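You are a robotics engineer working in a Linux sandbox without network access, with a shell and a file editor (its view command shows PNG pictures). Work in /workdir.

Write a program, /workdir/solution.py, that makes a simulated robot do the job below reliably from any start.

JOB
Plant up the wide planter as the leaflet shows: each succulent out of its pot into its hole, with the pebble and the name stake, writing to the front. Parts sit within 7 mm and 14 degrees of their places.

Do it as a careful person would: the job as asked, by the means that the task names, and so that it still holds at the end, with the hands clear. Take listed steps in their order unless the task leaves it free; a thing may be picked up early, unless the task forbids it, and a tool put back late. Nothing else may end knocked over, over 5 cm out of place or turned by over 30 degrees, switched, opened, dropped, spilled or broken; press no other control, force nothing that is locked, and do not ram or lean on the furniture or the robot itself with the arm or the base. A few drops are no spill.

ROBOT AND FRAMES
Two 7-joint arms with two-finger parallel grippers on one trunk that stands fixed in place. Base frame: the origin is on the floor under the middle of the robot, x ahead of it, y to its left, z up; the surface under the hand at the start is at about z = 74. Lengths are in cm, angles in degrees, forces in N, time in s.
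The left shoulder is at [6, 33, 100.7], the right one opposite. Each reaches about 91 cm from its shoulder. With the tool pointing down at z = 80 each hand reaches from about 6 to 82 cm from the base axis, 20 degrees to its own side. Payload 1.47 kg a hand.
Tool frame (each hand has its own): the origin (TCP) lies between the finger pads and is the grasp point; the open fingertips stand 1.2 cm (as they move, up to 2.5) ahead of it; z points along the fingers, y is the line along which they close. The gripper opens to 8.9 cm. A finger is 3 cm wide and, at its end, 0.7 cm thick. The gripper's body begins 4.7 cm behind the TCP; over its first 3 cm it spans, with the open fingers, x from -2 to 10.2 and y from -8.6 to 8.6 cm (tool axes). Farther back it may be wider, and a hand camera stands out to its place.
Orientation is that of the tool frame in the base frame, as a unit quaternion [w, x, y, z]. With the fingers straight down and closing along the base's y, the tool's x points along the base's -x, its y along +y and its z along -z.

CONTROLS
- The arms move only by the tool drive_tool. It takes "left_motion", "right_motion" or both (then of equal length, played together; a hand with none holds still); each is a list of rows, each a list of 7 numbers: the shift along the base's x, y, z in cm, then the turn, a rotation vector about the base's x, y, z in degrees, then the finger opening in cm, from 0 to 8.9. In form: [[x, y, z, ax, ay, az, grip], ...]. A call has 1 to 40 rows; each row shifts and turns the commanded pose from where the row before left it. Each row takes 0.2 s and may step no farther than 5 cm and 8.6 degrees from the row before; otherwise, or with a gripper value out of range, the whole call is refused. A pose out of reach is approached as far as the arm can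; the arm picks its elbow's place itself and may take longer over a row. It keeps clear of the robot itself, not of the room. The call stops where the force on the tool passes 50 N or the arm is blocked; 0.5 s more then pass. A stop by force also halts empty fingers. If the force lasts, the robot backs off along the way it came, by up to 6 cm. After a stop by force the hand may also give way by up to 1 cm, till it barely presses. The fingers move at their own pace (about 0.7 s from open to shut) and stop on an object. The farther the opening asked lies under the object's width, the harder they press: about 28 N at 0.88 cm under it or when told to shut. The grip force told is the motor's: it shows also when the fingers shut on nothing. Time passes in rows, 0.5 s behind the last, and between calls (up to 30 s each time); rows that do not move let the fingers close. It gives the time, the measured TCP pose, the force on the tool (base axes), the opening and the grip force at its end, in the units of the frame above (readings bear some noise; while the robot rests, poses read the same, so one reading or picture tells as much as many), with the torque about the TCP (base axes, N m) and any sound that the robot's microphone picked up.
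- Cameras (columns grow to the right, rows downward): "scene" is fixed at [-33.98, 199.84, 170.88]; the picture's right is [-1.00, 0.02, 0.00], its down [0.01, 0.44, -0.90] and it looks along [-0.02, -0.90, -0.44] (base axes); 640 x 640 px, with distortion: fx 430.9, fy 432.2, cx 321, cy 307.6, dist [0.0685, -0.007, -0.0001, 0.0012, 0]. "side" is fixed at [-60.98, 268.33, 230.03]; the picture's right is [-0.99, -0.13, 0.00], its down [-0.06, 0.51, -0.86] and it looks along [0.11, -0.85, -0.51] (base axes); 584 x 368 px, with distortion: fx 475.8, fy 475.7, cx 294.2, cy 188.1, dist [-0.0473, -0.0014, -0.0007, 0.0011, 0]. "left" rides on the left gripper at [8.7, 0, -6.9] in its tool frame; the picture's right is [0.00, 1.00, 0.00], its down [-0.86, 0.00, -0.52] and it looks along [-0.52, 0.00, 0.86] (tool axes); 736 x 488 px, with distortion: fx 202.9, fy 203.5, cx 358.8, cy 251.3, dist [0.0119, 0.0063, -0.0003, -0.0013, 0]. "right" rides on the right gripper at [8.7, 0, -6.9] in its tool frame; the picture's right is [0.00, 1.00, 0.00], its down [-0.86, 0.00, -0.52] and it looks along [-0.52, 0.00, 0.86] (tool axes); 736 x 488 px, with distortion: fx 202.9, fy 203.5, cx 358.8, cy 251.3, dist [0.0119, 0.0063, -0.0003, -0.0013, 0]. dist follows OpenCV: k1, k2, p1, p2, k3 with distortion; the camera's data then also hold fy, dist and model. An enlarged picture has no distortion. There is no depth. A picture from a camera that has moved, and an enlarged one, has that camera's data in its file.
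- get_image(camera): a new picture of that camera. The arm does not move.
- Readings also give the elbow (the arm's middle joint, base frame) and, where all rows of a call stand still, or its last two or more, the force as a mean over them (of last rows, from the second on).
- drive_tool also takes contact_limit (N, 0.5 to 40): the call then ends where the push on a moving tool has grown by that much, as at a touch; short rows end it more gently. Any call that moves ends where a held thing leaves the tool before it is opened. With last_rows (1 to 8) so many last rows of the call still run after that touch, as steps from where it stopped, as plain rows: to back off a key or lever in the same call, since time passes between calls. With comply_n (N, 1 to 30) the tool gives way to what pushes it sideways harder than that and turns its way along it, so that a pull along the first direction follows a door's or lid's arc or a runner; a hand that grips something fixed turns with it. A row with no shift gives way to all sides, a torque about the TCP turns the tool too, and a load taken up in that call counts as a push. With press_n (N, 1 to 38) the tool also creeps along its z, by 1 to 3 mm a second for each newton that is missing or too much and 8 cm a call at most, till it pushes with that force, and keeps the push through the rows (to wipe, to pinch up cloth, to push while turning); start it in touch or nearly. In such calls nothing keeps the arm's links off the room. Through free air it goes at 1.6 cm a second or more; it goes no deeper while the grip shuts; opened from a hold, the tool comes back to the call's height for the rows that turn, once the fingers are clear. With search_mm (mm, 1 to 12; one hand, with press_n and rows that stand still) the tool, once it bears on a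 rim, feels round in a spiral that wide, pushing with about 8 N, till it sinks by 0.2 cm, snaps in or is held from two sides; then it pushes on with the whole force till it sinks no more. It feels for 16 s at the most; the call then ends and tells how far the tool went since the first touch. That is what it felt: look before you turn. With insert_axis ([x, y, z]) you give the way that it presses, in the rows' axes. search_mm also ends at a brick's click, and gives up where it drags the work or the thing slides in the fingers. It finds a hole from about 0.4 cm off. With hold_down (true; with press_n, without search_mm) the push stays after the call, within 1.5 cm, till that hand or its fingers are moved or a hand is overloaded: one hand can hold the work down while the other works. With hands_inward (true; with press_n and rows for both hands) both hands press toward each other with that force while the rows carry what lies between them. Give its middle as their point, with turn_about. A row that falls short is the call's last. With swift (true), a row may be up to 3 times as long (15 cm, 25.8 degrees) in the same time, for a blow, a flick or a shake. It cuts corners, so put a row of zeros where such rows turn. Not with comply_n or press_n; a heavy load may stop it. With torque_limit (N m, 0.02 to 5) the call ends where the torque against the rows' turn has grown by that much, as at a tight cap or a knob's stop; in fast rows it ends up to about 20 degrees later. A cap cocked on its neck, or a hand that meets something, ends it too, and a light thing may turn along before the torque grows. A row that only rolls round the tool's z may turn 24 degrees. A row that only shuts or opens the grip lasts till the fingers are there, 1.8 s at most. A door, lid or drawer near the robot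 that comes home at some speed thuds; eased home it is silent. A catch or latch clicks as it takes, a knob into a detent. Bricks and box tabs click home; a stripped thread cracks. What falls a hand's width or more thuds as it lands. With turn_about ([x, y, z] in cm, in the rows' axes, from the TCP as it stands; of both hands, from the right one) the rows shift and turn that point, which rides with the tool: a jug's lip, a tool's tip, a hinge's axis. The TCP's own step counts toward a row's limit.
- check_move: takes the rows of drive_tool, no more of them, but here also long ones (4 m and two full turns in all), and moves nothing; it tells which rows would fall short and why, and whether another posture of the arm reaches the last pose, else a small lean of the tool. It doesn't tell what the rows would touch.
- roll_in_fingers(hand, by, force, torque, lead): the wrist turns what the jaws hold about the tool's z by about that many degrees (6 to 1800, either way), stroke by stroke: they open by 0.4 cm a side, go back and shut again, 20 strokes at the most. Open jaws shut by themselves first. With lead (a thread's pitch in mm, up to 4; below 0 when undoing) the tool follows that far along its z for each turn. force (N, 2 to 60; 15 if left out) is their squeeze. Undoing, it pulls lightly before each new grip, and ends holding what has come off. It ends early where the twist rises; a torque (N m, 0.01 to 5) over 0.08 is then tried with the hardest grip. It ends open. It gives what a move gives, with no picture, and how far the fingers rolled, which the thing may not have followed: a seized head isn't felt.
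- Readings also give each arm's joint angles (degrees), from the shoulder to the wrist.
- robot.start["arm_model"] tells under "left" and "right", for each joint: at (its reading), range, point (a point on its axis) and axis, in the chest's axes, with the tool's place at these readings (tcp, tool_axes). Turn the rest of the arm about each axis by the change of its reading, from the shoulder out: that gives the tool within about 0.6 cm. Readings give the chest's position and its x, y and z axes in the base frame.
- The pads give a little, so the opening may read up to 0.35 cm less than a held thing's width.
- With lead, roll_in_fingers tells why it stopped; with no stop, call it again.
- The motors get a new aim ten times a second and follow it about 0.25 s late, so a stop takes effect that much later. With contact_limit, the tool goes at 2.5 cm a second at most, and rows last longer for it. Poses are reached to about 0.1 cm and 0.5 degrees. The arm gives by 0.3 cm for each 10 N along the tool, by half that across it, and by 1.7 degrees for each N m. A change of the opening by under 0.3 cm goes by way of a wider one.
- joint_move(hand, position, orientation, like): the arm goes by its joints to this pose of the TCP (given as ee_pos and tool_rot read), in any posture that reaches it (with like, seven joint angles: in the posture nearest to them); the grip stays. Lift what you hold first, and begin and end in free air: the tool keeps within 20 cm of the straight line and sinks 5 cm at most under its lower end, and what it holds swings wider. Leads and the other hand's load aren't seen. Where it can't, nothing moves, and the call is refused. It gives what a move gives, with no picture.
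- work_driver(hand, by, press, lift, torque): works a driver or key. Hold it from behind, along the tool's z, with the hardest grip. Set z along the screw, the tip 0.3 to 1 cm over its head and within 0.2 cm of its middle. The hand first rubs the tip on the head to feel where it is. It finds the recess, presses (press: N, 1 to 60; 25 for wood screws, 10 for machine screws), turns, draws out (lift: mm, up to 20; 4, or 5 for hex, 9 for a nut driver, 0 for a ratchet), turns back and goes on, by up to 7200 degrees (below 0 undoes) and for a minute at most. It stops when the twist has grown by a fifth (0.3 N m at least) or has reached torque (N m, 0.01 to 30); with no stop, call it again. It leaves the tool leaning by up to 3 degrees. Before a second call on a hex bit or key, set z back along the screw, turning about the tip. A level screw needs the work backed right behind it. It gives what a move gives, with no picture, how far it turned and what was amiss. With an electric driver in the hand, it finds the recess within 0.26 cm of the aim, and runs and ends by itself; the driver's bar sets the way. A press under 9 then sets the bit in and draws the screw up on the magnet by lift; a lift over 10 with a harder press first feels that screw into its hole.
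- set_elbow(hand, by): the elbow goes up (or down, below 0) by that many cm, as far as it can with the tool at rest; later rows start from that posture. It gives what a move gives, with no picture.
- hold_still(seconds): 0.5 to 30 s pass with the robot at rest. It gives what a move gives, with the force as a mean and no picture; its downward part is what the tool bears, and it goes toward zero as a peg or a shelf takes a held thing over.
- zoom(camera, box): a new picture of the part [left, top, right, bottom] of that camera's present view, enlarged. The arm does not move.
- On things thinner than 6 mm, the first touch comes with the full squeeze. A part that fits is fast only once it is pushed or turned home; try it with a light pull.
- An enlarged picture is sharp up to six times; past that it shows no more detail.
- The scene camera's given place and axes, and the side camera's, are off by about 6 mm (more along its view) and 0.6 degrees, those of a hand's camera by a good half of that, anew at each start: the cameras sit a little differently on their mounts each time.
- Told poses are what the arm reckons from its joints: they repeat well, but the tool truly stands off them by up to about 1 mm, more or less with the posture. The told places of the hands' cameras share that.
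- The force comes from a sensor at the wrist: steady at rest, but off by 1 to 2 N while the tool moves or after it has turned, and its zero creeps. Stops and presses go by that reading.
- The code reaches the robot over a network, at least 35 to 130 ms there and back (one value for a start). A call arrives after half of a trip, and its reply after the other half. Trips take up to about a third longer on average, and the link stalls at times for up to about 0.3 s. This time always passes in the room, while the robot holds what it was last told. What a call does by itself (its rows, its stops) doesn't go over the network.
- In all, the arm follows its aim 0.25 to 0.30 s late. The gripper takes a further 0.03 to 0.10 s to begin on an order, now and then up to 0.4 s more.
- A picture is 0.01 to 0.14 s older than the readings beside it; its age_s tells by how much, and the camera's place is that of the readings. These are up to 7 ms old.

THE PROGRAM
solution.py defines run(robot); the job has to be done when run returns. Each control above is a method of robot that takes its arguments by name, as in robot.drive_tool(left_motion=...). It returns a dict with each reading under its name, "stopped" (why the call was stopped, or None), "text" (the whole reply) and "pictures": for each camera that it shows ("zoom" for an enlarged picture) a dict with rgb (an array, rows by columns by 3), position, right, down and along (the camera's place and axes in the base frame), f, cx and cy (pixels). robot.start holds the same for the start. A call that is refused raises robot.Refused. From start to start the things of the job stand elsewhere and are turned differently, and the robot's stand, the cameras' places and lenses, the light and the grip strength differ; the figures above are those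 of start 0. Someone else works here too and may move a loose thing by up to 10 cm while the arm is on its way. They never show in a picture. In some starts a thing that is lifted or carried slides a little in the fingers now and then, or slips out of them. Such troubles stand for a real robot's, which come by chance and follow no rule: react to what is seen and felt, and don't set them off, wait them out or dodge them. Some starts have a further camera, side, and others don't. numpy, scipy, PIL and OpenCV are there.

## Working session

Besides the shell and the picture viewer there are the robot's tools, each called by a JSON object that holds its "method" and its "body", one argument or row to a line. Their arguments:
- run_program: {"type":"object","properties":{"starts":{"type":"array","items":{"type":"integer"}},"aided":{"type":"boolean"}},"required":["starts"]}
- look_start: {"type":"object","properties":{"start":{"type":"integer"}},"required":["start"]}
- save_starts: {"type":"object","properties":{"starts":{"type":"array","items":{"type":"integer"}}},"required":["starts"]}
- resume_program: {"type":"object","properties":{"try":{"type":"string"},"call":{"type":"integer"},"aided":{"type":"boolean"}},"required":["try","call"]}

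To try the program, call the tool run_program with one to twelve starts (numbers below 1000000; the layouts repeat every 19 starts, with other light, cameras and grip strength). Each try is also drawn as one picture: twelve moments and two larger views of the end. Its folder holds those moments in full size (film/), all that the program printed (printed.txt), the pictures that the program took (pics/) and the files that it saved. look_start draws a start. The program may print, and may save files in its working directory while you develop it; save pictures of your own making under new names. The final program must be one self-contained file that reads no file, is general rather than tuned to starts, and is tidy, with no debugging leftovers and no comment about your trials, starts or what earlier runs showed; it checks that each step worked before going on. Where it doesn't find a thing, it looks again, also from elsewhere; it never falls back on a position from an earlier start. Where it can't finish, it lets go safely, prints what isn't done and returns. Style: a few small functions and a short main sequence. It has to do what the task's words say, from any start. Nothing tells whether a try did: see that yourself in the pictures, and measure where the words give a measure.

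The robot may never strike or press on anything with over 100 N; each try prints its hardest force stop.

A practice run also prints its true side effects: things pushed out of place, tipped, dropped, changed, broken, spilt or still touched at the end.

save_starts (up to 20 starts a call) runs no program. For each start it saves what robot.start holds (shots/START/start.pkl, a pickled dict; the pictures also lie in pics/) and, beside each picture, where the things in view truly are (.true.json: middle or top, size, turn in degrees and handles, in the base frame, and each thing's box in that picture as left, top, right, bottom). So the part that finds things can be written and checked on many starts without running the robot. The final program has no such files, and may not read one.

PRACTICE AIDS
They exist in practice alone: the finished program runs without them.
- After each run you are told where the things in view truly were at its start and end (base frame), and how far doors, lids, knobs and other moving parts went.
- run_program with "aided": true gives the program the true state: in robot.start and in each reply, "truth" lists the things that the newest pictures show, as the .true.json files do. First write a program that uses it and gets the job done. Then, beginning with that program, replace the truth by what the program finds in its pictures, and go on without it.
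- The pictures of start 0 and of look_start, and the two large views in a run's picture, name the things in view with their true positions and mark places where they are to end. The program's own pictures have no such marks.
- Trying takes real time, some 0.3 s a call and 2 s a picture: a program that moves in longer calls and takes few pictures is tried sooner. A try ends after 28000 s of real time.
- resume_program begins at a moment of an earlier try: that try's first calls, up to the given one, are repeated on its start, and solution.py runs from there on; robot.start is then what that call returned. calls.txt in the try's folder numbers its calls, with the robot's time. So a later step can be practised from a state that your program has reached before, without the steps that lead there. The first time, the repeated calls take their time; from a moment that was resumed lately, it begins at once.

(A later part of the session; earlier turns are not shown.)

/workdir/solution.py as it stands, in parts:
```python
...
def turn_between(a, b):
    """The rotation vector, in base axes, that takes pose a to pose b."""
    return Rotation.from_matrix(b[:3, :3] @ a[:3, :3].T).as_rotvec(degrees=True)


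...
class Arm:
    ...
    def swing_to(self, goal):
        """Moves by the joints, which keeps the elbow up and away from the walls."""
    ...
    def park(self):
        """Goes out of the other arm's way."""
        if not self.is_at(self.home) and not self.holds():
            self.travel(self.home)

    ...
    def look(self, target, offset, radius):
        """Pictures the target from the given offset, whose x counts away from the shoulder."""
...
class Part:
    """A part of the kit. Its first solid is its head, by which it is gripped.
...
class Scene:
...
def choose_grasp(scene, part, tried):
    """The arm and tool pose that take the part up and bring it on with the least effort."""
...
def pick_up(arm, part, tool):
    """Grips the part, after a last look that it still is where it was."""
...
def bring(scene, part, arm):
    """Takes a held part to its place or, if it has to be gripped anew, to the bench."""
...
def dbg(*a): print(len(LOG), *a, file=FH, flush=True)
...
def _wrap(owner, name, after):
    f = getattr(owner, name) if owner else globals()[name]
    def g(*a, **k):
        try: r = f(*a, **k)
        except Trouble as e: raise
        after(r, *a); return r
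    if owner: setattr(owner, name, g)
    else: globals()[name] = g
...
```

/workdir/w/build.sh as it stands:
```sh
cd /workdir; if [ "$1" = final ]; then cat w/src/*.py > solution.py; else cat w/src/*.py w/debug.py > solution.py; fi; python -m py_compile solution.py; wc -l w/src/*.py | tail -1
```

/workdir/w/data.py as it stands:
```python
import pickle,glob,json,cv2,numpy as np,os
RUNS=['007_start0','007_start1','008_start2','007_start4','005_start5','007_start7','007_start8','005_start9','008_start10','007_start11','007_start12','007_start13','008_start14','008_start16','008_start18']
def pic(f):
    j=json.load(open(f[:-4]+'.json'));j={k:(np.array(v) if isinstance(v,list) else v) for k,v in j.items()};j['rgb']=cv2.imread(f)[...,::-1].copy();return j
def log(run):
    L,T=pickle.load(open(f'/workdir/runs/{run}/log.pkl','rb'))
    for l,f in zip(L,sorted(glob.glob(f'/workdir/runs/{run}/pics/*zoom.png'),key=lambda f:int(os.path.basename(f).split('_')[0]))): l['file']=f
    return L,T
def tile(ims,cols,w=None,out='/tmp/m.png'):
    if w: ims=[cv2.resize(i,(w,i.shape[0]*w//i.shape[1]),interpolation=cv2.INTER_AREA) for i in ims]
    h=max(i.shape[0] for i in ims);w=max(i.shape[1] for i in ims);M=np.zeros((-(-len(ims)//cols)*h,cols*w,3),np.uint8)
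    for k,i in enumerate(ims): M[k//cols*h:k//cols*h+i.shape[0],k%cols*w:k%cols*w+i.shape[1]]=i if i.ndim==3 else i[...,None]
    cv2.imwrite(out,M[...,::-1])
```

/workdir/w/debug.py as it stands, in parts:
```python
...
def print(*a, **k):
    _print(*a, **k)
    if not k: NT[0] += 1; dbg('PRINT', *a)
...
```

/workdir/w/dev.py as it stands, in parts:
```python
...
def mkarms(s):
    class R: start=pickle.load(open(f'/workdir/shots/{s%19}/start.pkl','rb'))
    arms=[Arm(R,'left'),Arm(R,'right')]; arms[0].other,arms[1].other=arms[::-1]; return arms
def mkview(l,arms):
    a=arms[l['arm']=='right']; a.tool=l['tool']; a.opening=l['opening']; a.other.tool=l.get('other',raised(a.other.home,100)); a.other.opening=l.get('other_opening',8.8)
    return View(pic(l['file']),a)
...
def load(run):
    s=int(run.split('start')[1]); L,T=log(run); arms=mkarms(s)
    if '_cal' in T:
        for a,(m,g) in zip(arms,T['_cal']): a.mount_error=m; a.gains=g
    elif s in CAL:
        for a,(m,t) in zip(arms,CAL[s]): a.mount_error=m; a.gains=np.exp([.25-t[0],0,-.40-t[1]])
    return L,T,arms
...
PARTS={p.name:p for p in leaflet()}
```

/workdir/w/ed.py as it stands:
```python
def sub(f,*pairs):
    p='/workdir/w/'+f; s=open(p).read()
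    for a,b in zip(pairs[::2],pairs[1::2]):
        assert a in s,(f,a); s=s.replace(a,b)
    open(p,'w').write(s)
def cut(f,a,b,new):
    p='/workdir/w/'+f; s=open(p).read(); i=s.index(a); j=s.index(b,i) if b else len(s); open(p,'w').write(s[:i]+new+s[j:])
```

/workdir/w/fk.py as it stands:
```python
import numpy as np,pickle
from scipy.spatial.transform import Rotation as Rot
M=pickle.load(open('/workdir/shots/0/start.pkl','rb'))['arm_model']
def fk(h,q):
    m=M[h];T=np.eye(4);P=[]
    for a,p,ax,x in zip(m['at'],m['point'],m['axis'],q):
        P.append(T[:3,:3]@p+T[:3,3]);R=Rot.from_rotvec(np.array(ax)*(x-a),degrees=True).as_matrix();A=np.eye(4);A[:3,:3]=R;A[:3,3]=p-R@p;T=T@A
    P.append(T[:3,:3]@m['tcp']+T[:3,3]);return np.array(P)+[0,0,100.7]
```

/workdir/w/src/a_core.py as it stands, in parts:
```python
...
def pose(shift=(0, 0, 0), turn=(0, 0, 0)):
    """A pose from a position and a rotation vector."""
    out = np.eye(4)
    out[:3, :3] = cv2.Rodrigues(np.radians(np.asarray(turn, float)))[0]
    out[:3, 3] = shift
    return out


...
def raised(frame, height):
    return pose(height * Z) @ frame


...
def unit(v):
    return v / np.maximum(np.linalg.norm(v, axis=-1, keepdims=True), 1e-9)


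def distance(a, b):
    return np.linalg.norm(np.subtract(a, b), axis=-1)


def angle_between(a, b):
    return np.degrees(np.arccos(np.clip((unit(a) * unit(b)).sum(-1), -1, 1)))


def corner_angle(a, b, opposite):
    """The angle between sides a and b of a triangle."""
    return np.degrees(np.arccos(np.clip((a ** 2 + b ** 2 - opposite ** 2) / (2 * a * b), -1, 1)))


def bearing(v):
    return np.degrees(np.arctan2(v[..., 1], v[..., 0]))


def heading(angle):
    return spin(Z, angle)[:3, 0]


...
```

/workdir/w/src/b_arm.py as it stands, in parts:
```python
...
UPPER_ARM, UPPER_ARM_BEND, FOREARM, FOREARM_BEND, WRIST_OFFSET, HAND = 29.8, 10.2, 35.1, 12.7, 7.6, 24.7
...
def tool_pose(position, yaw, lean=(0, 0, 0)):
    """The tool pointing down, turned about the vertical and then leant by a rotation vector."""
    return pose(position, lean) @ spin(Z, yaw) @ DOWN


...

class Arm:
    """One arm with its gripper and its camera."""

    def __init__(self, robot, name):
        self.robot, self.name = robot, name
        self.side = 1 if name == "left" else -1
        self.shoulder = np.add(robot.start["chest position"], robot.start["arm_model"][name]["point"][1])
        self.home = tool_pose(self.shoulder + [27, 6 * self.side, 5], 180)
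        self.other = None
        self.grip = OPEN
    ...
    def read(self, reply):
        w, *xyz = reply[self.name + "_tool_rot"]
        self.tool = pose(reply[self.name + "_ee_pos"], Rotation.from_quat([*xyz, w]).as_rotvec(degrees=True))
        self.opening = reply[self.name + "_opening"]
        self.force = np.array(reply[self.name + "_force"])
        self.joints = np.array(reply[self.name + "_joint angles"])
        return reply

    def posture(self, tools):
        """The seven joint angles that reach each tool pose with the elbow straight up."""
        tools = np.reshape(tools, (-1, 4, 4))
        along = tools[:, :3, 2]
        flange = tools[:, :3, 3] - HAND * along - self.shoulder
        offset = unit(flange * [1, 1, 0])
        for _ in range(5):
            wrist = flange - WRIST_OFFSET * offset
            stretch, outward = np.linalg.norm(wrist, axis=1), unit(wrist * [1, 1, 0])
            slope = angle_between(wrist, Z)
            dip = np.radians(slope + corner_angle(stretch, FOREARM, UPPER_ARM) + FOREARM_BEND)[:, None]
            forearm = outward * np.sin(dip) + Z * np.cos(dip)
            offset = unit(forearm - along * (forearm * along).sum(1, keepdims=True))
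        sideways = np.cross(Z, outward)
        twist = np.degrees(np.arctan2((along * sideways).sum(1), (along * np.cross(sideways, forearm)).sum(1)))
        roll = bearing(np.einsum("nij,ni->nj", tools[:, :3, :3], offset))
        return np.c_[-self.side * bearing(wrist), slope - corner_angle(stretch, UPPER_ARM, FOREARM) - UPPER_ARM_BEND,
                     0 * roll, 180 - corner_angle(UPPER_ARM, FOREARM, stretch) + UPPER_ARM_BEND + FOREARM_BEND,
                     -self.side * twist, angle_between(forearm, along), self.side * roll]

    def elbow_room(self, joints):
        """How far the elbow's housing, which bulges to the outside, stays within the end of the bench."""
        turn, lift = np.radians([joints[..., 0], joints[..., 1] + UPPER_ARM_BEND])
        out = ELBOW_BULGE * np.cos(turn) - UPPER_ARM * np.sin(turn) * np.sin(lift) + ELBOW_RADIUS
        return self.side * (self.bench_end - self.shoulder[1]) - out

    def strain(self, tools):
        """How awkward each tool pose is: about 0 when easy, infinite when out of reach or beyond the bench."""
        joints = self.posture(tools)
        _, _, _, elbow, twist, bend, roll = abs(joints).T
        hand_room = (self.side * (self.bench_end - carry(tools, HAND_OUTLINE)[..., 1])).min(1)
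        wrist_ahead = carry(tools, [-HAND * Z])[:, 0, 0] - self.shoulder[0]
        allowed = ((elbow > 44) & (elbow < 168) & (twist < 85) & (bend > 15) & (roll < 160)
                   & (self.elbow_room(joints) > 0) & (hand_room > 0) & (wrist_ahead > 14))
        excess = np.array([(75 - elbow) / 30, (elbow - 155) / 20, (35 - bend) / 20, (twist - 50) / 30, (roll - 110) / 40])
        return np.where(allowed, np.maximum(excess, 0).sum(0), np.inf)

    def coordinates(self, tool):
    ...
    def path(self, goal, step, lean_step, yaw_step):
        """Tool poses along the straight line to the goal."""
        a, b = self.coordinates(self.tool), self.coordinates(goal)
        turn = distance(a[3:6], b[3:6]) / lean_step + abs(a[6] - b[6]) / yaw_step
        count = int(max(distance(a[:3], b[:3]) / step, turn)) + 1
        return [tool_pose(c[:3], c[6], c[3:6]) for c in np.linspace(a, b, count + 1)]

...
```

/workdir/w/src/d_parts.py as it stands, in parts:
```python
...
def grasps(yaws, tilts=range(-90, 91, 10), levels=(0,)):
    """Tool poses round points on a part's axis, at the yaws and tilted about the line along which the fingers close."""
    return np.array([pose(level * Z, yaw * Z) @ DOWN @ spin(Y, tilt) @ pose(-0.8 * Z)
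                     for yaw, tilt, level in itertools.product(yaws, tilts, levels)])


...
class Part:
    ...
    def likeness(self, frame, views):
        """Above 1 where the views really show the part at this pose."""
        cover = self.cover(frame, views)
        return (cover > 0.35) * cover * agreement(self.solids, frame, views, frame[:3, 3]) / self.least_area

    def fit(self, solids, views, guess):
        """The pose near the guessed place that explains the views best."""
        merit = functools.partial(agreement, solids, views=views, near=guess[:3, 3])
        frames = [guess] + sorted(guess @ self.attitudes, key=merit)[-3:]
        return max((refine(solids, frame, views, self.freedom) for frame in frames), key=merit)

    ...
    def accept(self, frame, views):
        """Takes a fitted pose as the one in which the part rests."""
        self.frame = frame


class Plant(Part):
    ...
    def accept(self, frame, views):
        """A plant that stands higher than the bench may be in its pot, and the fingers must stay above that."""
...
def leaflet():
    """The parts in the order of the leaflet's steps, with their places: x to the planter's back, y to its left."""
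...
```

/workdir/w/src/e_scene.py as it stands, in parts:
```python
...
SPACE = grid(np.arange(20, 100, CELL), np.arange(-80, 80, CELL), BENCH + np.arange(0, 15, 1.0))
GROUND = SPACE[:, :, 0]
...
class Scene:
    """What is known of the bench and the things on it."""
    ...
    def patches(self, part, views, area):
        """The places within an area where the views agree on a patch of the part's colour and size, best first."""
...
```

View /workdir/start0/pics/000_right.png

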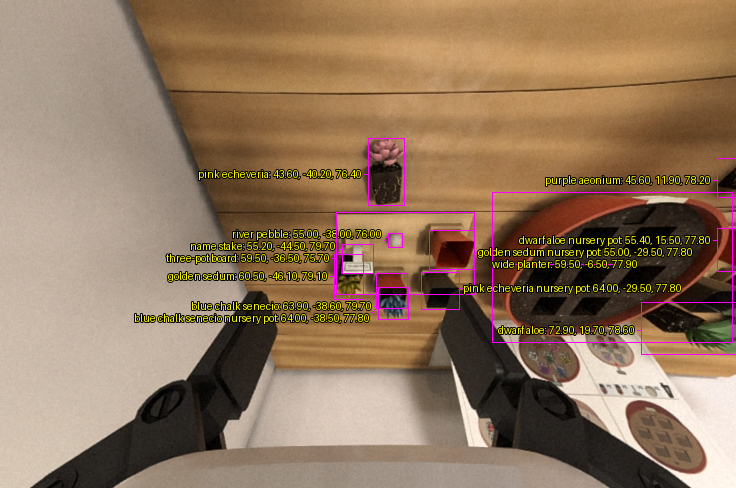

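```bash
cd /workdir/w; cat > t.py <<'E'
from dev import *
import json
def truths(s):
    T={}
    for f in glob.glob(f'/workdir/shots/{s}/pics/*.true.json'):
        for t in json.load(open(f))['things']: T[t['name']]=t
    for r in glob.glob(f'/workdir/runs/00[5-8]_start{s}'):
        if os.path.exists(r+'/log.pkl'):
            L,T2=pickle.load(open(r+'/log.pkl','rb')); T={**{k:v for k,v in T2.items() if k[0]!='_'},**T}
    return T
if __name__=='__main__':
  for s in range(19):
    T=truths(s); c=T['wide planter']['centre']
    f=lambda n:(T[n]['centre'],T[n]['yaw'],T[n]['tilt']) if n in T else None
    print(s,c[:2],'stake',f('name stake'),'peb',f('river pebble'))
E
python t.py
```

```text
Traceback (most recent call last):
  File "/workdir/w/t.py", line 13, in <module>
    T=truths(s); c=T['wide planter']['centre']
  File "/workdir/w/t.py", line 9, in truths
    L,T2=pickle.load(open(r+'/log.pkl','rb')); T={**{k:v for k,v in T2.items() if k[0]!='_'},**T}
    ^^^^
ValueError: too many values to unpack (expected 2)
```

```bash
cd /workdir/w; sed -i 's/if os.path.exists(r+.\/log.pkl.):/if os.path.basename(r) in RUNS:/' t.py; cp t.py tr.py; python t.py
```

```text
0 [59.5, -6.5] stake ([55.2, -44.5, 79.7], -90.0, 3) peb ([55.0, -38.0, 76.0], -90.0, 0)
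1 [59.5, 3.5] stake ([55.2, -34.5, 79.7], -90.0, 3) peb ([55.0, -28.0, 76.0], -90.0, 0)
2 [59.5, 3.5] stake ([55.2, -34.5, 79.7], -90.0, 3) peb ([55.0, -28.0, 76.0], -90.0, 0)Traceback (most recent call last):
  File "/workdir/w/t.py", line 13, in <module>
    T=truths(s); c=T['wide planter']['centre']
                   ~^^^^^^^^^^^^^^^^
KeyError: 'wide planter'
```

```bash
cd /workdir/w; sed -i "s/c=T\['wide planter'\]\['centre'\]/c=T.get('wide planter',{'centre':[0,0]})['centre']/" t.py; cp t.py tr.py; python t.py
```

```text
0 [59.5, -6.5] stake ([55.2, -44.5, 79.7], -90.0, 3) peb ([55.0, -38.0, 76.0], -90.0, 0)
1 [59.5, 3.5] stake ([55.2, -34.5, 79.7], -90.0, 3) peb ([55.0, -28.0, 76.0], -90.0, 0)
2 [59.5, 3.5] stake ([55.2, -34.5, 79.7], -90.0, 3) peb ([55.0, -28.0, 76.0], -90.0, 0)
3 [0, 0] stake ([55.9, -30.2, 79.7], -89.0, 3) peb ([55.5, -23.7, 76.0], -89.0, 0)
4 [64.5, -1.5] stake ([60.2, -39.5, 79.7], -90.0, 3) peb ([60.0, -33.0, 76.0], -90.0, 0)
5 [59.5, 8.5] stake ([55.2, -29.5, 79.7], -90.0, 3) peb ([55.9, -24.4, 76.0], 167.0, 0)
6 [0, 0] stake ([66.4, -30.2, 79.7], -89.0, 3) peb ([66.1, -23.7, 76.0], -89.0, 0)
7 [59.5, 3.5] stake ([55.2, -34.5, 79.7], -90.0, 3) peb ([55.0, -28.0, 76.0], -90.0, 0)
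8 [64.5, -6.5] stake ([60.2, -44.5, 79.7], -90.0, 3) peb ([60.0, -38.0, 76.0], -90.0, 0)
9 [69.5, -11.5] stake ([65.2, -49.5, 79.7], -90.0, 3) peb ([65.0, -43.0, 76.0], -90.0, 0)
10 [59.5, -6.5] stake ([55.2, -44.5, 79.7], -90.0, 3) peb ([55.0, -38.0, 76.0], -90.0, 0)
11 [64.5, -6.5] stake ([60.2, -44.5, 79.7], -90.0, 3) peb ([58.6, -36.4, 76.0], 96.0, 0)
12 [69.5, -1.5] stake ([65.5, -39.3, 79.7], -90.0, 3) peb ([65.3, -32.8, 76.0], -90.0, 0)
13 [59.5, 8.5] stake ([55.2, -29.5, 79.7], -90.0, 3) peb ([53.1, -24.5, 76.0], 174.0, 0)
14 [69.5, -6.5] stake ([66.1, -44.0, 79.7], -89.0, 3) peb ([65.7, -37.5, 76.0], -89.0, 0)
15 [0, 0] stake ([65.2, -29.5, 79.7], -90.0, 3) peb ([65.0, -23.0, 76.0], -90.0, 0)
16 [64.5, 3.5] stake ([59.7, -33.6, 79.7], -93.0, 3) peb ([59.8, -27.1, 76.0], -93.0, 0)
17 [64.5, 3.5] stake ([60.2, -34.5, 79.7], -90.0, 3) peb ([60.0, -28.0, 76.0], -90.0, 0)
18 [59.5, -6.5] stake ([55.2, -44.5, 79.7], -90.0, 3) peb ([55.0, -38.0, 76.0], -90.0, 0)
```

```bash
cd /workdir/w; cat > t.py <<'E'
from sim import *
from tr import truths
for r in RUNS:
    L,T,arms=load(r); c=T['wide planter']['centre']; s=Scene.__new__(Scene); s.arms=arms; s.planter=pose([*c[:2],74]); s.parts=leaflet()
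    s.on_bench=(GROUND[...,0]>29)&(abs(GROUND[...,1]-c[1])<61); s.filled=np.zeros(SPACE.shape[:3],bool)
    p=s.parts[5]; t=T[p.name]; vs=[mkview(l,arms) for l in L if l['tag']==p.name]
    if len(vs)<3: print(r,'none'); continue
    places=s.patches(p,vs,distance(GROUND[...,:2],t['centre'][:2])<8)[:2]
    p.accept(max([p.fit(p.solids,vs,pose(q)) for q in places],key=lambda F:p.likeness(F,vs)),vs)
    for a in arms: a.bench_end=a.side*max(52,a.side*c[1]+61); a.tool=a.home
    a=arms[1]; G=grasps([0,180],[0])
    print(r,c[:2],p.frame[:3,3],round(bearing(p.frame[:3,0])),'roll pick',a.posture(p.frame@G)[:,6].round(),a.strain(p.frame@G),'seat',a.posture(s.planter@p.seat@G)[:,[3,6]].round().ravel(),a.strain(s.planter@p.seat@G),a.strain(raised(s.planter@p.seat@G,14)))
E
OMP_NUM_THREADS=1 python t.py
```

```text
007_start0 [59.5, -6.5] [ 55.37 -44.55  83.52] 0 roll pick [168. -12.] [inf  0.] seat [  52. -158.   52.   22.] [1.95 0.76] [inf inf]
007_start1 [59.5, 3.5] [ 55.51 -34.44  83.27] 0 roll pick [178.  -2.] [inf  0.] seat [  23. -150.   23.   30.] [inf inf] [inf inf]
008_start2 [59.5, 3.5] [ 55.38 -34.46  83.36] 0 roll pick [179.  -1.] [inf  0.] seat [  23. -150.   23.   30.] [inf inf] [inf inf]
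007_start4 [64.5, -1.5] [ 60.29 -39.39  83.37] 0 roll pick [174.  -6.] [inf  0.] seat [  23. -156.   23.   24.] [inf inf] [inf inf]
005_start5 [59.5, 8.5] [ 55.4  -29.59  83.41] 0 roll pick [-176.    4.] [inf  0.] seat [  23. -147.   23.   33.] [inf inf] [inf inf]
007_start7 [59.5, 3.5] [ 55.4  -34.49  83.35] 0 roll pick [178.  -2.] [inf  0.] seat [  23. -150.   23.   30.] [inf inf] [inf inf]
007_start8 [64.5, -6.5] [ 60.49 -44.47  83.29] 1 roll pick [168. -12.] [inf  0.] seat [  23. -159.   23.   21.] [inf inf] [inf inf]
005_start9 [69.5, -11.5] [ 65.46 -49.45  83.26] 0 roll pick [165. -15.] [inf  0.] seat [  23. -164.   23.   16.] [inf inf] [inf inf]
008_start10 [59.5, -6.5] [ 55.37 -44.46  83.38] 0 roll pick [168. -12.] [inf  0.] seat [  52. -158.   52.   22.] [1.95 0.76] [inf inf]
007_start11 [64.5, -6.5] [ 60.39 -44.46  83.33] 0 roll pick [169. -11.] [inf  0.] seat [  23. -159.   23.   21.] [inf inf] [inf inf]
007_start12 [69.5, -1.5] [ 65.61 -39.29  83.3 ] 0 roll pick [174.  -6.] [inf  0.] seat [  23. -157.   23.   23.] [inf inf] [inf inf]
007_start13 [59.5, 8.5] [ 55.38 -29.6   83.43] 0 roll pick [-176.    4.] [inf  0.] seat [  23. -147.   23.   33.] [inf inf] [inf inf]
008_start14 [69.5, -6.5] [ 66.37 -43.96  83.29] 2 roll pick [169. -11.] [inf  0.] seat [  23. -160.   23.   20.] [inf inf] [inf inf]
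008_start16 [64.5, 3.5] [ 59.92 -33.61  83.4 ] -3 roll pick [-178.    2.] [inf  0.] seat [  23. -152.   23.   28.] [inf inf] [inf inf]
008_start18 [59.5, -6.5] [ 55.44 -44.53  83.35] 1 roll pick [167. -13.] [inf  0.] seat [  52. -158.   52.   22.] [1.95 0.76] [inf inf]
```

```bash
cd /workdir/w; cat > t.py <<'E'
from sim import *
arms=mkarms(0); a=arms[1]; p=PARTS['name stake']
print(a.shoulder, pickle.load(open('/workdir/shots/0/start.pkl','rb'))['arm_model']['right']['range'])
for c in [(59.5,8.5),(64.5,3.5),(69.5,-1.5),(70.5,8.5),(69.5,-11.5)]:
    a.bench_end=min(-52,c[1]-61)
    print(c)
    for t in range(-80,1,10):
        for h in (0,10,14):
            T=raised(pose([*c,74])@p.seat@grasps([180],[t]),h)
            print(t if h==0 else '',a.posture(T)[0][[0,1,3,4,5,6]].round(),a.strain(T),end='')
        print(T[0,:3,2])
E
OMP_NUM_THREADS=1 python t.py
```

```text
[  6.01 -32.99 100.7 ] [[-175.0, 175.0], [-116.0, 118.0], [-175.0, 175.0], [-3.0, 181.0], [-175.0, 175.0], [-95.0, 178.0], [-175.0, 175.0]]
(59.5, 8.5)
-80 [ 22.  83.  23.  43. 146.  41.] [inf] [ 22.  77.  23.  48. 150.  48.] [inf] [ 22.  75.  23.  51. 152.  52.] [inf][-0.98  0.   -0.17]
-70 [ 23.  80.  23.  35. 140.  37.] [inf] [ 23.  74.  23.  39. 145.  42.] [inf] [ 23.  72.  23.  41. 147.  45.] [inf][-0.94  0.   -0.34]
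-60 [ 24.  78.  23.  29. 133.  34.] [inf] [ 24.  71.  23.  32. 139.  38.] [inf] [ 24.  69.  23.  33. 141.  40.] [inf][-0.87  0.   -0.5 ]
-50 [ 25.  75.  23.  24. 126.  32.] [inf] [ 25.  69.  23.  26. 132.  35.] [inf] [ 25.  67.  23.  27. 134.  36.] [inf][-0.77  0.   -0.64]
-40 [ 26.  74.  23.  19. 119.  30.] [inf] [ 26.  67.  23.  20. 125.  33.] [inf] [ 26.  65.  23.  21. 128.  34.] [inf][-0.64  0.   -0.77]
-30 [ 28.  72.  23.  15. 111.  30.] [inf] [ 28.  65.  23.  15. 118.  32.] [inf] [ 28.  63.  23.  16. 120.  32.] [inf][-0.5   0.   -0.87]
-20 [ 29.  71.  23.  10. 103.  30.] [inf] [ 29.  64.  23.  10. 110.  31.] [inf] [ 29.  61.  23.  10. 113.  32.] [inf][-0.34  0.   -0.94]
-10 [31. 71. 23.  5. 95. 31.] [inf] [ 31.  63.  23.   5. 102.  32.] [inf] [ 31.  60.  23.   5. 105.  32.] [inf][-0.17  0.   -0.98]
0 [33. 71. 23.  0. 86. 33.] [inf] [33. 63. 23.  0. 94. 33.] [inf] [33. 60. 23.  0. 97. 33.] [inf][-0.  0. -1.]
(64.5, 3.5)
-80 [ 19.  82.  23.  38. 149.  37.] [inf] [ 19.  77.  23.  44. 153.  44.] [inf] [ 18.  75.  23.  46. 155.  47.] [inf][-0.98  0.   -0.17]
-70 [ 20.  80.  23.  31. 142.  32.] [inf] [ 19.  74.  23.  35. 147.  37.] [inf] [ 19.  72.  23.  37. 149.  39.] [inf][-0.94  0.   -0.34]
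-60 [ 20.  77.  23.  25. 135.  29.] [inf] [ 20.  72.  23.  28. 141.  33.] [inf] [ 20.  69.  23.  29. 143.  34.] [inf][-0.87  0.   -0.5 ]
-50 [ 21.  75.  23.  21. 128.  27.] [inf] [ 21.  69.  23.  22. 134.  30.] [inf] [ 21.  67.  23.  23. 136.  31.] [inf][-0.77  0.   -0.64]
-40 [ 22.  74.  23.  16. 120.  26.] [inf] [ 22.  67.  23.  18. 126.  28.] [inf] [ 22.  65.  23.  18. 129.  29.] [inf][-0.64  0.   -0.77]
-30 [ 24.  72.  23.  12. 112.  26.] [inf] [ 23.  66.  23.  13. 119.  27.] [inf] [ 23.  63.  23.  13. 121.  28.] [inf][-0.5   0.   -0.87]
-20 [ 25.  71.  23.   9. 104.  26.] [inf] [ 25.  64.  23.   9. 111.  27.] [inf] [ 25.  62.  23.   9. 113.  27.] [inf][-0.34  0.   -0.94]
-10 [26. 71. 23.  4. 95. 26.] [inf] [ 26.  64.  23.   5. 102.  27.] [inf] [ 26.  61.  23.   5. 105.  27.] [inf][-0.17  0.   -0.98]
0 [28. 71. 23.  0. 86. 28.] [inf] [28. 63. 23.  0. 94. 28.] [inf] [28. 60. 23.  0. 97. 28.] [inf][-0.  0. -1.]
(69.5, -1.5)
-80 [ 16.  82.  23.  33. 151.  32.] [inf] [ 15.  77.  23.  38. 155.  38.] [inf] [ 15.  75.  23.  41. 157.  41.] [inf][-0.98  0.   -0.17]
-70 [ 16.  80.  23.  26. 144.  28.] [inf] [ 16.  74.  23.  30. 149.  32.] [inf] [ 16.  72.  23.  32. 151.  34.] [inf][-0.94  0.   -0.34]
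-60 [ 17.  77.  23.  22. 137.  25.] [inf] [ 17.  72.  23.  24. 142.  28.] [inf] [ 17.  69.  23.  25. 144.  29.] [inf][-0.87  0.   -0.5 ]
-50 [ 18.  75.  23.  17. 129.  23.] [inf] [ 18.  70.  23.  19. 135.  25.] [inf] [ 17.  67.  23.  20. 137.  26.] [inf][-0.77  0.   -0.64]
-40 [ 19.  74.  23.  14. 121.  22.] [inf] [ 18.  68.  23.  15. 127.  23.] [inf] [ 18.  65.  23.  15. 129.  24.] [inf][-0.64  0.   -0.77]
-30 [ 20.  73.  23.  10. 113.  21.] [inf] [ 19.  66.  23.  11. 119.  22.] [inf] [ 19.  64.  23.  11. 122.  23.] [inf][-0.5   0.   -0.87]
-20 [ 21.  72.  23.   7. 104.  21.] [inf] [ 21.  65.  23.   7. 111.  22.] [inf] [ 21.  62.  23.   8. 113.  22.] [inf][-0.34  0.   -0.94]
-10 [22. 71. 23.  4. 95. 22.] [inf] [ 22.  64.  23.   4. 102.  22.] [inf] [ 22.  61.  23.   4. 105.  22.] [inf][-0.17  0.   -0.98]
0 [23. 71. 23.  0. 86. 23.] [inf] [23. 64. 23.  0. 93. 23.] [inf] [23. 61. 23.  0. 96. 23.] [inf][-0.  0. -1.]
(70.5, 8.5)
-80 [ 20.  82.  23.  40. 148.  39.] [inf] [ 20.  77.  23.  45. 152.  45.] [inf] [ 20.  75.  23.  48. 153.  48.] [inf][-0.98  0.   -0.17]
-70 [ 21.  80.  23.  33. 141.  34.] [inf] [ 21.  74.  23.  36. 146.  39.] [inf] [ 21.  72.  23.  38. 148.  41.] [inf][-0.94  0.   -0.34]
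-60 [ 22.  78.  23.  27. 134.  31.] [inf] [ 22.  72.  23.  29. 139.  34.] [inf] [ 21.  70.  23.  30. 141.  36.] [inf][-0.87  0.   -0.5 ]
-50 [ 23.  76.  23.  22. 127.  29.] [inf] [ 23.  70.  23.  23. 132.  31.] [inf] [ 22.  68.  23.  24. 134.  32.] [inf][-0.77  0.   -0.64]
-40 [ 24.  74.  23.  17. 119.  27.] [inf] [ 24.  68.  23.  18. 125.  29.] [inf] [ 24.  66.  23.  19. 127.  30.] [inf][-0.64  0.   -0.77]
-30 [ 25.  73.  23.  13. 111.  27.] [inf] [ 25.  67.  23.  14. 117.  28.] [inf] [ 25.  64.  23.  14. 120.  29.] [inf][-0.5   0.   -0.87]
-20 [ 26.  72.  23.   9. 103.  27.] [inf] [ 26.  66.  23.   9. 109.  28.] [inf] [ 26.  63.  23.   9. 112.  28.] [inf][-0.34  0.   -0.94]
-10 [27. 72. 23.  5. 94. 27.] [inf] [ 27.  65.  23.   5. 101.  28.] [inf] [ 27.  62.  23.   5. 103.  28.] [inf][-0.17  0.   -0.98]
0 [29. 72. 23.  0. 85. 29.] [inf] [29. 65. 23.  0. 92. 29.] [inf] [29. 62. 23.  0. 95. 29.] [inf][-0.  0. -1.]
(69.5, -11.5)
-80 [ 11.  82.  23.  24. 153.  23.] [inf] [ 10.  76.  23.  29. 158.  29.] [inf] [ 10.  74.  23.  31. 160.  31.] [inf][-0.98  0.   -0.17]
-70 [ 11.  79.  23.  19. 146.  20.] [inf] [ 11.  74.  23.  22. 151.  23.] [inf] [ 11.  71.  23.  23. 154.  25.] [inf][-0.94  0.   -0.34]
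-60 [ 12.  77.  23.  15. 138.  18.] [inf] [ 12.  71.  23.  17. 144.  20.] [inf] [ 11.  69.  23.  18. 146.  21.] [inf][-0.87  0.   -0.5 ]
-50 [ 12.  75.  23.  12. 131.  16.] [inf] [ 12.  69.  23.  14. 137.  18.] [inf] [ 12.  67.  23.  14. 139.  19.] [inf][-0.77  0.   -0.64]
-40 [ 13.  74.  23.  10. 122.  15.] [inf] [ 13.  67.  23.  11. 129.  17.] [inf] [ 13.  65.  23.  11. 131.  17.] [inf][-0.64  0.   -0.77]
-30 [ 14.  72.  23.   7. 114.  15.] [inf] [ 14.  66.  23.   8. 121.  16.] [inf] [ 14.  63.  23.   8. 123.  16.] [inf][-0.5   0.   -0.87]
-20 [ 14.  71.  23.   5. 105.  15.] [inf] [ 14.  64.  23.   5. 112.  16.] [inf] [ 14.  62.  23.   5. 115.  16.] [inf][-0.34  0.   -0.94]
-10 [15. 71. 23.  3. 96. 15.] [inf] [ 15.  63.  23.   3. 103.  16.] [inf] [ 15.  61.  23.   3. 106.  16.] [inf][-0.17  0.   -0.98]
0 [16. 71. 23.  0. 86. 16.] [inf] [16. 63. 23.  0. 94. 16.] [inf] [16. 60. 23.  0. 97. 16.] [inf][-0.  0. -1.]
```

```bash
cd /workdir/w; sed -i 's/range(-80,1,10)/range(20,81,15)/' t.py; OMP_NUM_THREADS=1 python t.py | sed 's/\. */ /g; s/  */ /g'
```

```text
[ 6 01 -32 99 100 7 ] [[-175 0, 175 0], [-116 0, 118 0], [-175 0, 175 0], [-3 0, 181 0], [-175 0, 175 0], [-95 0, 178 0], [-175 0, 175 0]]
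(59 5, 8 5)
20 [ 36 56 55 -14 54 43 ] [0 68] [ 36 56 38 -12 70 39 ] [inf] [ 37 61 23 -12 80 37 ] [inf][ 0 34 -0 -0 94]
35 [ 37 47 75 -37 34 64 ] [0 04] [ 38 41 70 -30 44 55 ] [0 17] [ 38 40 66 -28 49 51 ] [0 31][ 0 57 -0 -0 82]
50 [ 37 45 82 -73 29 97 ] [1 09] [ 38 37 82 -60 33 81 ] [0 42] [ 38 34 80 -54 36 76 ] [0 15][ 0 77 -0 -0 64]
65 [ 39 46 85 -104 36 126 ] [inf] [ 39 36 87 -93 35 112 ] [inf] [ 39 33 86 -87 35 106 ] [inf][ 0 91 -0 -0 42]
80 [ 43 49 88 -122 51 144 ] [inf] [ 42 38 90 -116 47 134 ] [inf] [ 42 34 90 -112 45 129 ] [inf][ 0 98 -0 -0 17]
(64 5, 3 5)
20 [ 30 62 44 -12 57 35 ] [1 02] [ 31 65 23 -10 75 32 ] [inf] [ 31 61 23 -10 79 31 ] [inf][ 0 34 -0 -0 94]
35 [ 31 50 71 -33 32 55 ] [0 27] [ 32 44 65 -26 43 47 ] [0 32] [ 32 43 61 -24 48 44 ] [0 48][ 0 57 -0 -0 82]
50 [ 30 48 79 -73 24 92 ] [1 32] [ 31 39 79 -57 28 75 ] [0 57] [ 32 37 77 -51 31 68 ] [0 24][ 0 77 -0 -0 64]
65 [ 32 48 82 -108 31 126 ] [inf] [ 32 38 84 -96 29 111 ] [inf] [ 32 35 83 -89 29 104 ] [inf][ 0 91 -0 -0 42]
80 [ 35 50 85 -128 47 146 ] [inf] [ 35 39 87 -122 41 136 ] [inf] [ 34 36 87 -118 39 131 ] [inf][ 0 98 -0 -0 17]
(69 5, -1 5)
20 [25 74 23 -9 65 28 ] [inf] [25 65 23 -9 74 27 ] [inf] [25 62 23 -9 77 26 ] [inf][ 0 34 -0 -0 94]
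35 [ 25 55 62 -27 33 44 ] [0 53] [ 26 50 56 -21 44 38 ] [0 63] [ 26 50 50 -20 50 35 ] [0 83][ 0 57 -0 -0 82]
50 [ 24 52 74 -70 20 85 ] [1 47] [ 25 43 73 -51 25 65 ] [0 61] [ 26 41 72 -45 28 59 ] [0 47][ 0 77 -0 -0 64]
65 [ 25 52 75 -112 25 125 ] [inf] [ 25 42 78 -98 23 109 ] [inf] [ 25 39 78 -90 23 101 ] [inf][ 0 91 -0 -0 42]
80 [ 29 53 79 -134 41 147 ] [inf] [ 28 43 81 -127 35 138 ] [inf] [ 27 40 81 -123 32 132 ] [inf][ 0 98 -0 -0 17]
(70 5, 8 5)
20 [ 32 74 23 -11 66 35 ] [inf] [ 32 66 23 -11 74 33 ] [inf] [ 32 63 23 -11 77 33 ] [inf][ 0 34 -0 -0 94]
35 [ 33 77 23 -23 52 43 ] [inf] [ 33 69 23 -21 60 39 ] [inf] [ 33 66 23 -21 63 38 ] [inf][ 0 57 -0 -0 82]
50 [ 33 69 44 -50 33 68 ] [inf] [ 34 63 40 -41 40 57 ] [inf] [ 34 63 33 -37 45 52 ] [inf][ 0 77 -0 -0 64]
65 [ 33 66 53 -91 29 106 ] [inf] [ 33 57 56 -78 30 92 ] [1 82] [ 33 54 54 -72 32 85 ] [1 61][ 0 91 -0 -0 42]
80 [ 35 67 55 -117 39 130 ] [inf] [ 35 57 59 -110 36 121 ] [inf] [ 34 54 59 -106 35 116 ] [inf][ 0 98 -0 -0 17]
(69 5, -11 5)
20 [18 55 57 -8 49 22 ] [0 61] [18 54 42 -7 65 20 ] [inf] [18 61 23 -6 77 18 ] [inf][ 0 34 -0 -0 94]
35 [ 17 46 79 -26 23 38 ] [0 61] [ 18 39 75 -19 34 31 ] [0 07] [ 18 38 71 -17 39 28 ] [0 13][ 0 57 -0 -0 82]
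50 [ 16 45 90 -105 13 116 ] [inf] [ 16 35 88 -57 15 66 ] [inf] [ 17 33 86 -46 18 55 ] [0 86][ 0 77 -0 -0 64]
65 [ 17 45 85 -131 20 140 ] [inf] [ 15 35 89 -120 16 128 ] [inf] [ 15 32 90 -114 15 121 ] [inf][ 0 91 -0 -0 42]
80 [ 20 46 91 -148 41 159 ] [inf] [ 19 35 92 -142 32 150 ] [inf] [ 19 32 91 -139 29 146 ] [inf][ 0 98 -0 -0 17]
```

```bash
cd /workdir/w; cp src/b_arm.py /tmp/b_old.py; cat fk.py; python - <<'E'
from ed import *
cut('src/b_arm.py','    def posture(self, tools):','    def elbow_room','''    def posture(self, tools):
        """The seven joint angles that reach each tool pose with the elbow up."""
        tools = np.reshape(tools, (-1, 4, 4))
        along = tools[:, :3, 2]
        flange = tools[:, :3, 3] - HAND * along - self.shoulder
        hinge = wrist_hinge(flange, along)
        offset = unit(np.cross(along, hinge))
        wrist = flange - WRIST_OFFSET * offset
        forearm, sideways = forearm_axes(wrist)
        lift = angle_between(wrist, Z) - corner_angle(distance(wrist, 0), UPPER_ARM, FOREARM) - UPPER_ARM_BEND
        elbow = 180 - corner_angle(UPPER_ARM, FOREARM, distance(wrist, 0)) + UPPER_ARM_BEND + FOREARM_BEND
        twist, bend = angle_about(forearm, sideways, hinge), angle_about(hinge, forearm, along)
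        roll = angle_about(along, tools[:, :3, 0], offset)
        return np.c_[-self.side * bearing(wrist), lift, 0 * lift, elbow, -self.side * twist, bend, self.side * roll]

''')
sub('src/b_arm.py','''class Arm:
''','''def forearm_axes(wrist):
    """The directions of the forearm and of the elbow's axis, for wrists at these places from the shoulder."""
    outward = unit(wrist * [1, 1, 0])
    dip = np.radians(angle_between(wrist, Z) + corner_angle(distance(wrist, 0), FOREARM, UPPER_ARM) + FOREARM_BEND)
    return outward * np.sin(dip)[:, None] + Z * np.cos(dip)[:, None], np.cross(Z, outward)


def wrist_hinge(flange, along):
    """The axis about which the wrist bends. It bends upward where bending downward would twist it too far."""
    _, sideways = forearm_axes(flange)

    def across(hinge):
        return np.cross(forearm_axes(flange - WRIST_OFFSET * unit(np.cross(along, hinge)))[0], along)

    in_plane = (abs(dot(along, sideways)) < 0.22) & (dot(across(sideways), sideways) < 0.3)
    way = np.where(angle_between(across(sideways), sideways) > 115, -1, 1)[:, None]
    hinge = sideways
    for _ in range(6):
        hinge = way * unit(across(hinge))
    return np.where(in_plane[:, None], sideways, hinge)


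class Arm:
''',
'''        _, _, _, elbow, twist, bend, roll = abs(joints).T
''','''        elbow, twist, bend, roll = joints[:, 3], abs(joints[:, 4]), joints[:, 5], abs(joints[:, 6])
''',
'''(twist < 85) & (bend > 15)''','''(twist < 120) & (bend > -70)''',
'''        excess = np.array([(75 - elbow) / 30, (elbow - 155) / 20, (35 - bend) / 20, (twist - 50) / 30, (roll - 110) / 40])
        return np.where(allowed, np.maximum(excess, 0).sum(0), np.inf)
''','''        excess = [(75 - elbow) / 30, (elbow - 155) / 20, (35 - bend) / 20, (twist - 50) / 40, (roll - 110) / 40]
        return np.where(allowed, np.clip(excess, 0, 1.2).sum(0), np.inf)
''')
sub('src/a_core.py','''def angle_between(a, b):
    return np.degrees(np.arccos(np.clip((unit(a) * unit(b)).sum(-1), -1, 1)))
''','''def dot(a, b):
    return np.multiply(a, b).sum(-1)


def angle_between(a, b):
    return np.degrees(np.arccos(np.clip(dot(unit(a), unit(b)), -1, 1)))


def angle_about(axis, a, b):
    """The signed angle from a to b, which both stand square to the axis."""
    return np.degrees(np.arctan2(dot(np.cross(a, b), axis), dot(a, b)))
''')
E
cat > t.py <<'E'
from sim import *
arms=mkarms(0); new=Arm.posture
ns=dict(globals()); exec(open('/tmp/b_old.py').read(),ns); old=ns['Arm'].posture
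rng=np.random.default_rng(0)
for a in arms:
    a.bench_end=a.side*70
    T=np.array([tool_pose([rng.uniform(40,80),rng.uniform(-45,10)*-a.side,rng.uniform(78,98)],rng.uniform(0,360),rng.uniform(0,65)*heading(rng.uniform(0,360))) for _ in range(3000)])
    qn,qo=new(a,T),old(a,T); ok=np.isfinite(a.strain(T)); was=ok&(abs(qo[:,4])<85)&(qo[:,5]>15)
    print(ok.mean(),was.mean(),np.percentile(abs(qn-qo)[was].max(1),[50,90,97,100]))
    e=np.array([distance(fk(a.name,q)[7],t[:3,3]) for q,t in zip(qn[ok],T[ok])]); q=qn[ok]
    for n,m in (('plus',(q[:,5]>17)),('minus',(q[:,5]<0)&(abs(q[:,4])>8)),('plane',(q[:,5]<17)&(abs(q[:,4])<8))): print(n,m.mean().round(2),np.percentile(e[m],[50,90,100]),np.percentile(abs(q[m,4]),[50,90,100]))
E
OMP_NUM_THREADS=1 python t.py
```

```text
import numpy as np,pickle
from scipy.spatial.transform import Rotation as Rot
M=pickle.load(open('/workdir/shots/0/start.pkl','rb'))['arm_model']
def fk(h,q):
    m=M[h];T=np.eye(4);P=[]
    for a,p,ax,x in zip(m['at'],m['point'],m['axis'],q):
        P.append(T[:3,:3]@p+T[:3,3]);R=Rot.from_rotvec(np.array(ax)*(x-a),degrees=True).as_matrix();A=np.eye(4);A[:3,:3]=R;A[:3,3]=p-R@p;T=T@A
    P.append(T[:3,:3]@m['tcp']+T[:3,3]);return np.array(P)+[0,0,100.7]
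0.6463333333333333 0.5546666666666666 [ 0.    0.08  0.99 40.51]
plus 0.89 [0.04 0.06 1.33] [ 22.3   68.21 105.3 ]
minus 0.04 [0.03 0.04 0.18] [ 56.93  83.57 108.69]
plane 0.05 [2.77 5.02 5.42] [0. 0. 0.]
0.6413333333333333 0.5476666666666666 [ 0.    0.07  0.74 29.78]
plus 0.88 [0.04 0.06 4.69] [ 22.71  67.73 105.73]
minus 0.06 [0.03 0.05 0.16] [60.63 80.35 94.53]
plane 0.05 [2.68 5.   5.45] [0. 0. 0.]
```

```bash
cd /workdir; cat > w/exp2.py <<'E'

def _run(robot):
    scene = Scene(robot)
    for arm in scene.arms:
        arm.swing_to(tool_pose(arm.tool[:3, 3], 180))
    l, r = scene.arms
    r.look(np.array([62, -20, 74.]), [-15, 0, 36], 60)
    c = T['wide planter']['centre']; scene.planter = pose([*c[:2], 74], (T['wide planter']['yaw'] + 90) * Z)
    scene.on_bench = (GROUND[..., 0] > 29) & (abs(GROUND[..., 1] - c[1]) < 61); scene.filled[:] = False
    for a in scene.arms: a.bench_end = a.side * max(52, a.side * c[1] + 61)
    p = scene.parts[5]; t = T[p.name]
    for q in scene.parts[:5]: q.done = True
    p.frame = pose(np.add(t['centre'], [0.15, 0, 3.65]), (t['yaw'] + 90) * Z)
    Part.cover = lambda *a: 1
    Scene.check_planter = lambda *a: 1
    Arm.snap = lambda *a: None
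    for n in ('swing_to', 'move'):
        _wrap(Arm, n, lambda res, a, g, *x, n=n: dbg(n, res, a.tool[:3, 3], 'err', round(distance(a.tool[:3, 3], g[:3, 3]), 2), round(distance(turn_between(a.tool, g), 0), 1), a.joints.round(), a.posture(g)[0].round()))
    arm, tool = choose_grasp(scene, p, [])
    pick_up(arm, p, tool)
    bring(scene, p, arm)
    arm.park()
E
sh w/build.sh; cat w/exp2.py >> solution.py
```

```text
 1012 total
```

{"method": "run_program", "body": {
  "starts": [6,5,9],
  "aided": true
}}

```text
start 6: the program ran to its end; ended at 56 s after 30 calls; force stops 0; side effects: none; picture: runs/018_start6/film.png
truly, at the start (base frame, cm): white ghost plant middle [72.6, 40.7, 79.4], turned -88.0 degrees; coppertone sedum middle [73.2, 31.6, 79.4], turned -88.0 degrees; purple aeonium middle [51.8, 42.9, 76.2], turned -2.0 degrees; dwarf aloe middle [82.5, 35.6, 78.6], turned 179.0 degrees; pink echeveria middle [55.7, -14.8, 78.2], turned -67.0 degrees; blue chalk senecio middle [57.3, -31.4, 78.5], turned 113.0 degrees; golden sedum middle [63.3, -38.4, 78.2], turned 84.0 degrees; name stake middle [66.4, -30.2, 79.7], turned -89.0 degrees; river pebble middle [66.1, -23.7, 76.0], turned -89.0 degrees; golden sedum nursery pot middle [66.0, -15.2, 77.8], turned -89.0 degrees; three-pot board middle [70.6, -22.1, 75.7], turned -89.0 degrees; blue chalk senecio nursery pot middle [75.1, -24.1, 77.8], turned -89.0 degrees; pink echeveria nursery pot middle [75.0, -15.1, 77.8], turned -89.0 degrees
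truly, at the end (base frame, cm): white ghost plant middle [72.6, 40.7, 79.4], turned -88.0 degrees; coppertone sedum middle [73.2, 31.6, 79.4], turned -88.0 degrees; purple aeonium middle [51.8, 42.9, 76.2], turned -2.0 degrees; dwarf aloe middle [82.5, 35.6, 78.6], turned 179.0 degrees; pink echeveria middle [55.7, -14.8, 78.2], turned -67.0 degrees; blue chalk senecio middle [57.3, -31.4, 78.5], turned 113.0 degrees; golden sedum middle [63.3, -38.4, 78.2], turned 84.0 degrees; name stake middle [80.5, 8.4, 82.4], turned -90.0 degrees; river pebble middle [66.1, -23.7, 76.0], turned -89.0 degrees; purple aeonium nursery pot middle [63.6, 40.2, 77.8], turned -88.0 degrees; dwarf aloe nursery pot middle [64.0, 31.2, 77.8], turned -88.0 degrees

start 5: the program ran to its end; ended at 47 s after 22 calls; force stops 0; side effects: none; picture: runs/018_start5/film.png
truly, at the start (base frame, cm): white ghost plant middle [63.8, 41.4, 79.4], turned -88.0 degrees; coppertone sedum middle [45.2, 35.2, 78.2], turned -56.0 degrees; purple aeonium middle [71.3, 40.3, 78.2], turned 112.0 degrees; dwarf aloe middle [49.9, 22.5, 76.2], turned -107.0 degrees; pink echeveria middle [44.5, -36.7, 76.2], turned 30.0 degrees; blue chalk senecio middle [61.3, -37.0, 78.5], turned -104.0 degrees; golden sedum middle [55.6, -7.5, 78.6], turned 98.0 degrees; name stake middle [55.2, -29.5, 79.7], turned -90.0 degrees; river pebble middle [55.9, -24.4, 76.0], turned 167.0 degrees; dwarf aloe nursery pot middle [55.3, 31.9, 77.8], turned -88.0 degrees; golden sedum nursery pot middle [55.0, -14.5, 77.8], turned -90.0 degrees; wide planter middle [59.5, 8.5, 77.9], turned -90.0 degrees; purple aeonium nursery pot middle [54.9, 40.9, 77.8], turned -88.0 degrees; three-pot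 board middle [59.5, -21.5, 75.7], turned -90.0 degrees; pink echeveria nursery pot middle [64.0, -14.5, 77.8], turned -90.0 degrees; blue chalk senecio nursery pot middle [64.0, -23.5, 77.8], turned -90.0 degrees
truly, at the end (base frame, cm): white ghost plant middle [63.8, 41.4, 79.4], turned -88.0 degrees; coppertone sedum middle [45.2, 35.2, 78.2], turned -56.0 degrees; purple aeonium middle [71.3, 40.3, 78.2], turned 112.0 degrees; dwarf aloe middle [49.9, 22.5, 76.2], turned -107.0 degrees; pink echeveria middle [44.5, -36.7, 76.2], turned 30.0 degrees; blue chalk senecio middle [61.3, -37.0, 78.5], turned -104.0 degrees; golden sedum middle [55.6, -7.5, 78.6], turned 98.0 degrees; name stake middle [70.5, 8.5, 82.4], turned -90.0 degrees; river pebble middle [55.9, -24.4, 76.0], turned 167.0 degrees; purple aeonium nursery pot middle [54.9, 40.9, 77.8], turned -88.0 degrees; dwarf aloe nursery pot middle [55.3, 31.9, 77.8], turned -88.0 degrees; four-pot board middle [59.6, 36.5, 75.1], turned -88.0 degrees; white ghost plant nursery pot middle [63.9, 41.2, 77.8], turned -88.0 degrees; coppertone sedum nursery pot middle [64.2, 32.2, 77.8], turned -88.0 degrees; golden sedum nursery pot middle [55.0, -14.5, 77.8], turned -90.0 degrees; three-pot board middle [59.5, -21.5, 75.7], turned -90.0 degrees

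start 9: the program ran to its end; ended at 51 s after 24 calls; force stops 0; side effects: none; picture: runs/018_start9/film.png
truly, at the start (base frame, cm): white ghost plant middle [74.0, 20.7, 79.4], turned -90.0 degrees; coppertone sedum middle [82.3, 22.8, 78.2], turned 51.0 degrees; purple aeonium middle [56.6, 20.1, 78.2], turned -156.0 degrees; dwarf aloe middle [62.1, 28.1, 78.6], turned 42.0 degrees; pink echeveria middle [53.0, -44.4, 76.3], turned 85.0 degrees; blue chalk senecio middle [67.8, -59.0, 78.5], turned -83.0 degrees; golden sedum middle [54.7, -51.4, 76.1], turned -7.0 degrees; name stake middle [65.2, -49.5, 79.7], turned -90.0 degrees; river pebble middle [65.0, -43.0, 76.0], turned -90.0 degrees; dwarf aloe nursery pot middle [65.0, 11.5, 77.8], turned -90.0 degrees; purple aeonium nursery pot middle [65.0, 20.5, 77.8], turned -90.0 degrees; four-pot board middle [69.5, 16.0, 75.1], turned -90.0 degrees; coppertone sedum nursery pot middle [74.0, 11.5, 77.8], turned -90.0 degrees; white ghost plant nursery pot middle [74.0, 20.5, 77.8], turned -90.0 degrees; wide planter middle [69.5, -11.5, 77.9], turned -90.0 degrees
truly, at the end (base frame, cm): white ghost plant middle [74.0, 20.7, 79.4], turned -90.0 degrees; coppertone sedum middle [82.3, 22.8, 78.2], turned 51.0 degrees; purple aeonium middle [56.6, 20.1, 78.2], turned -156.0 degrees; dwarf aloe middle [62.1, 28.1, 78.6], turned 42.0 degrees; pink echeveria middle [53.0, -44.4, 76.3], turned 85.0 degrees; blue chalk senecio middle [67.8, -59.0, 78.5], turned -83.0 degrees; golden sedum middle [54.7, -51.4, 76.1], turned -7.0 degrees; name stake middle [80.5, -11.6, 82.4], turned -90.0 degrees; river pebble middle [65.0, -43.0, 76.0], turned -90.0 degrees; golden sedum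 nursery pot middle [65.0, -34.5, 77.8], turned -90.0 degrees
```

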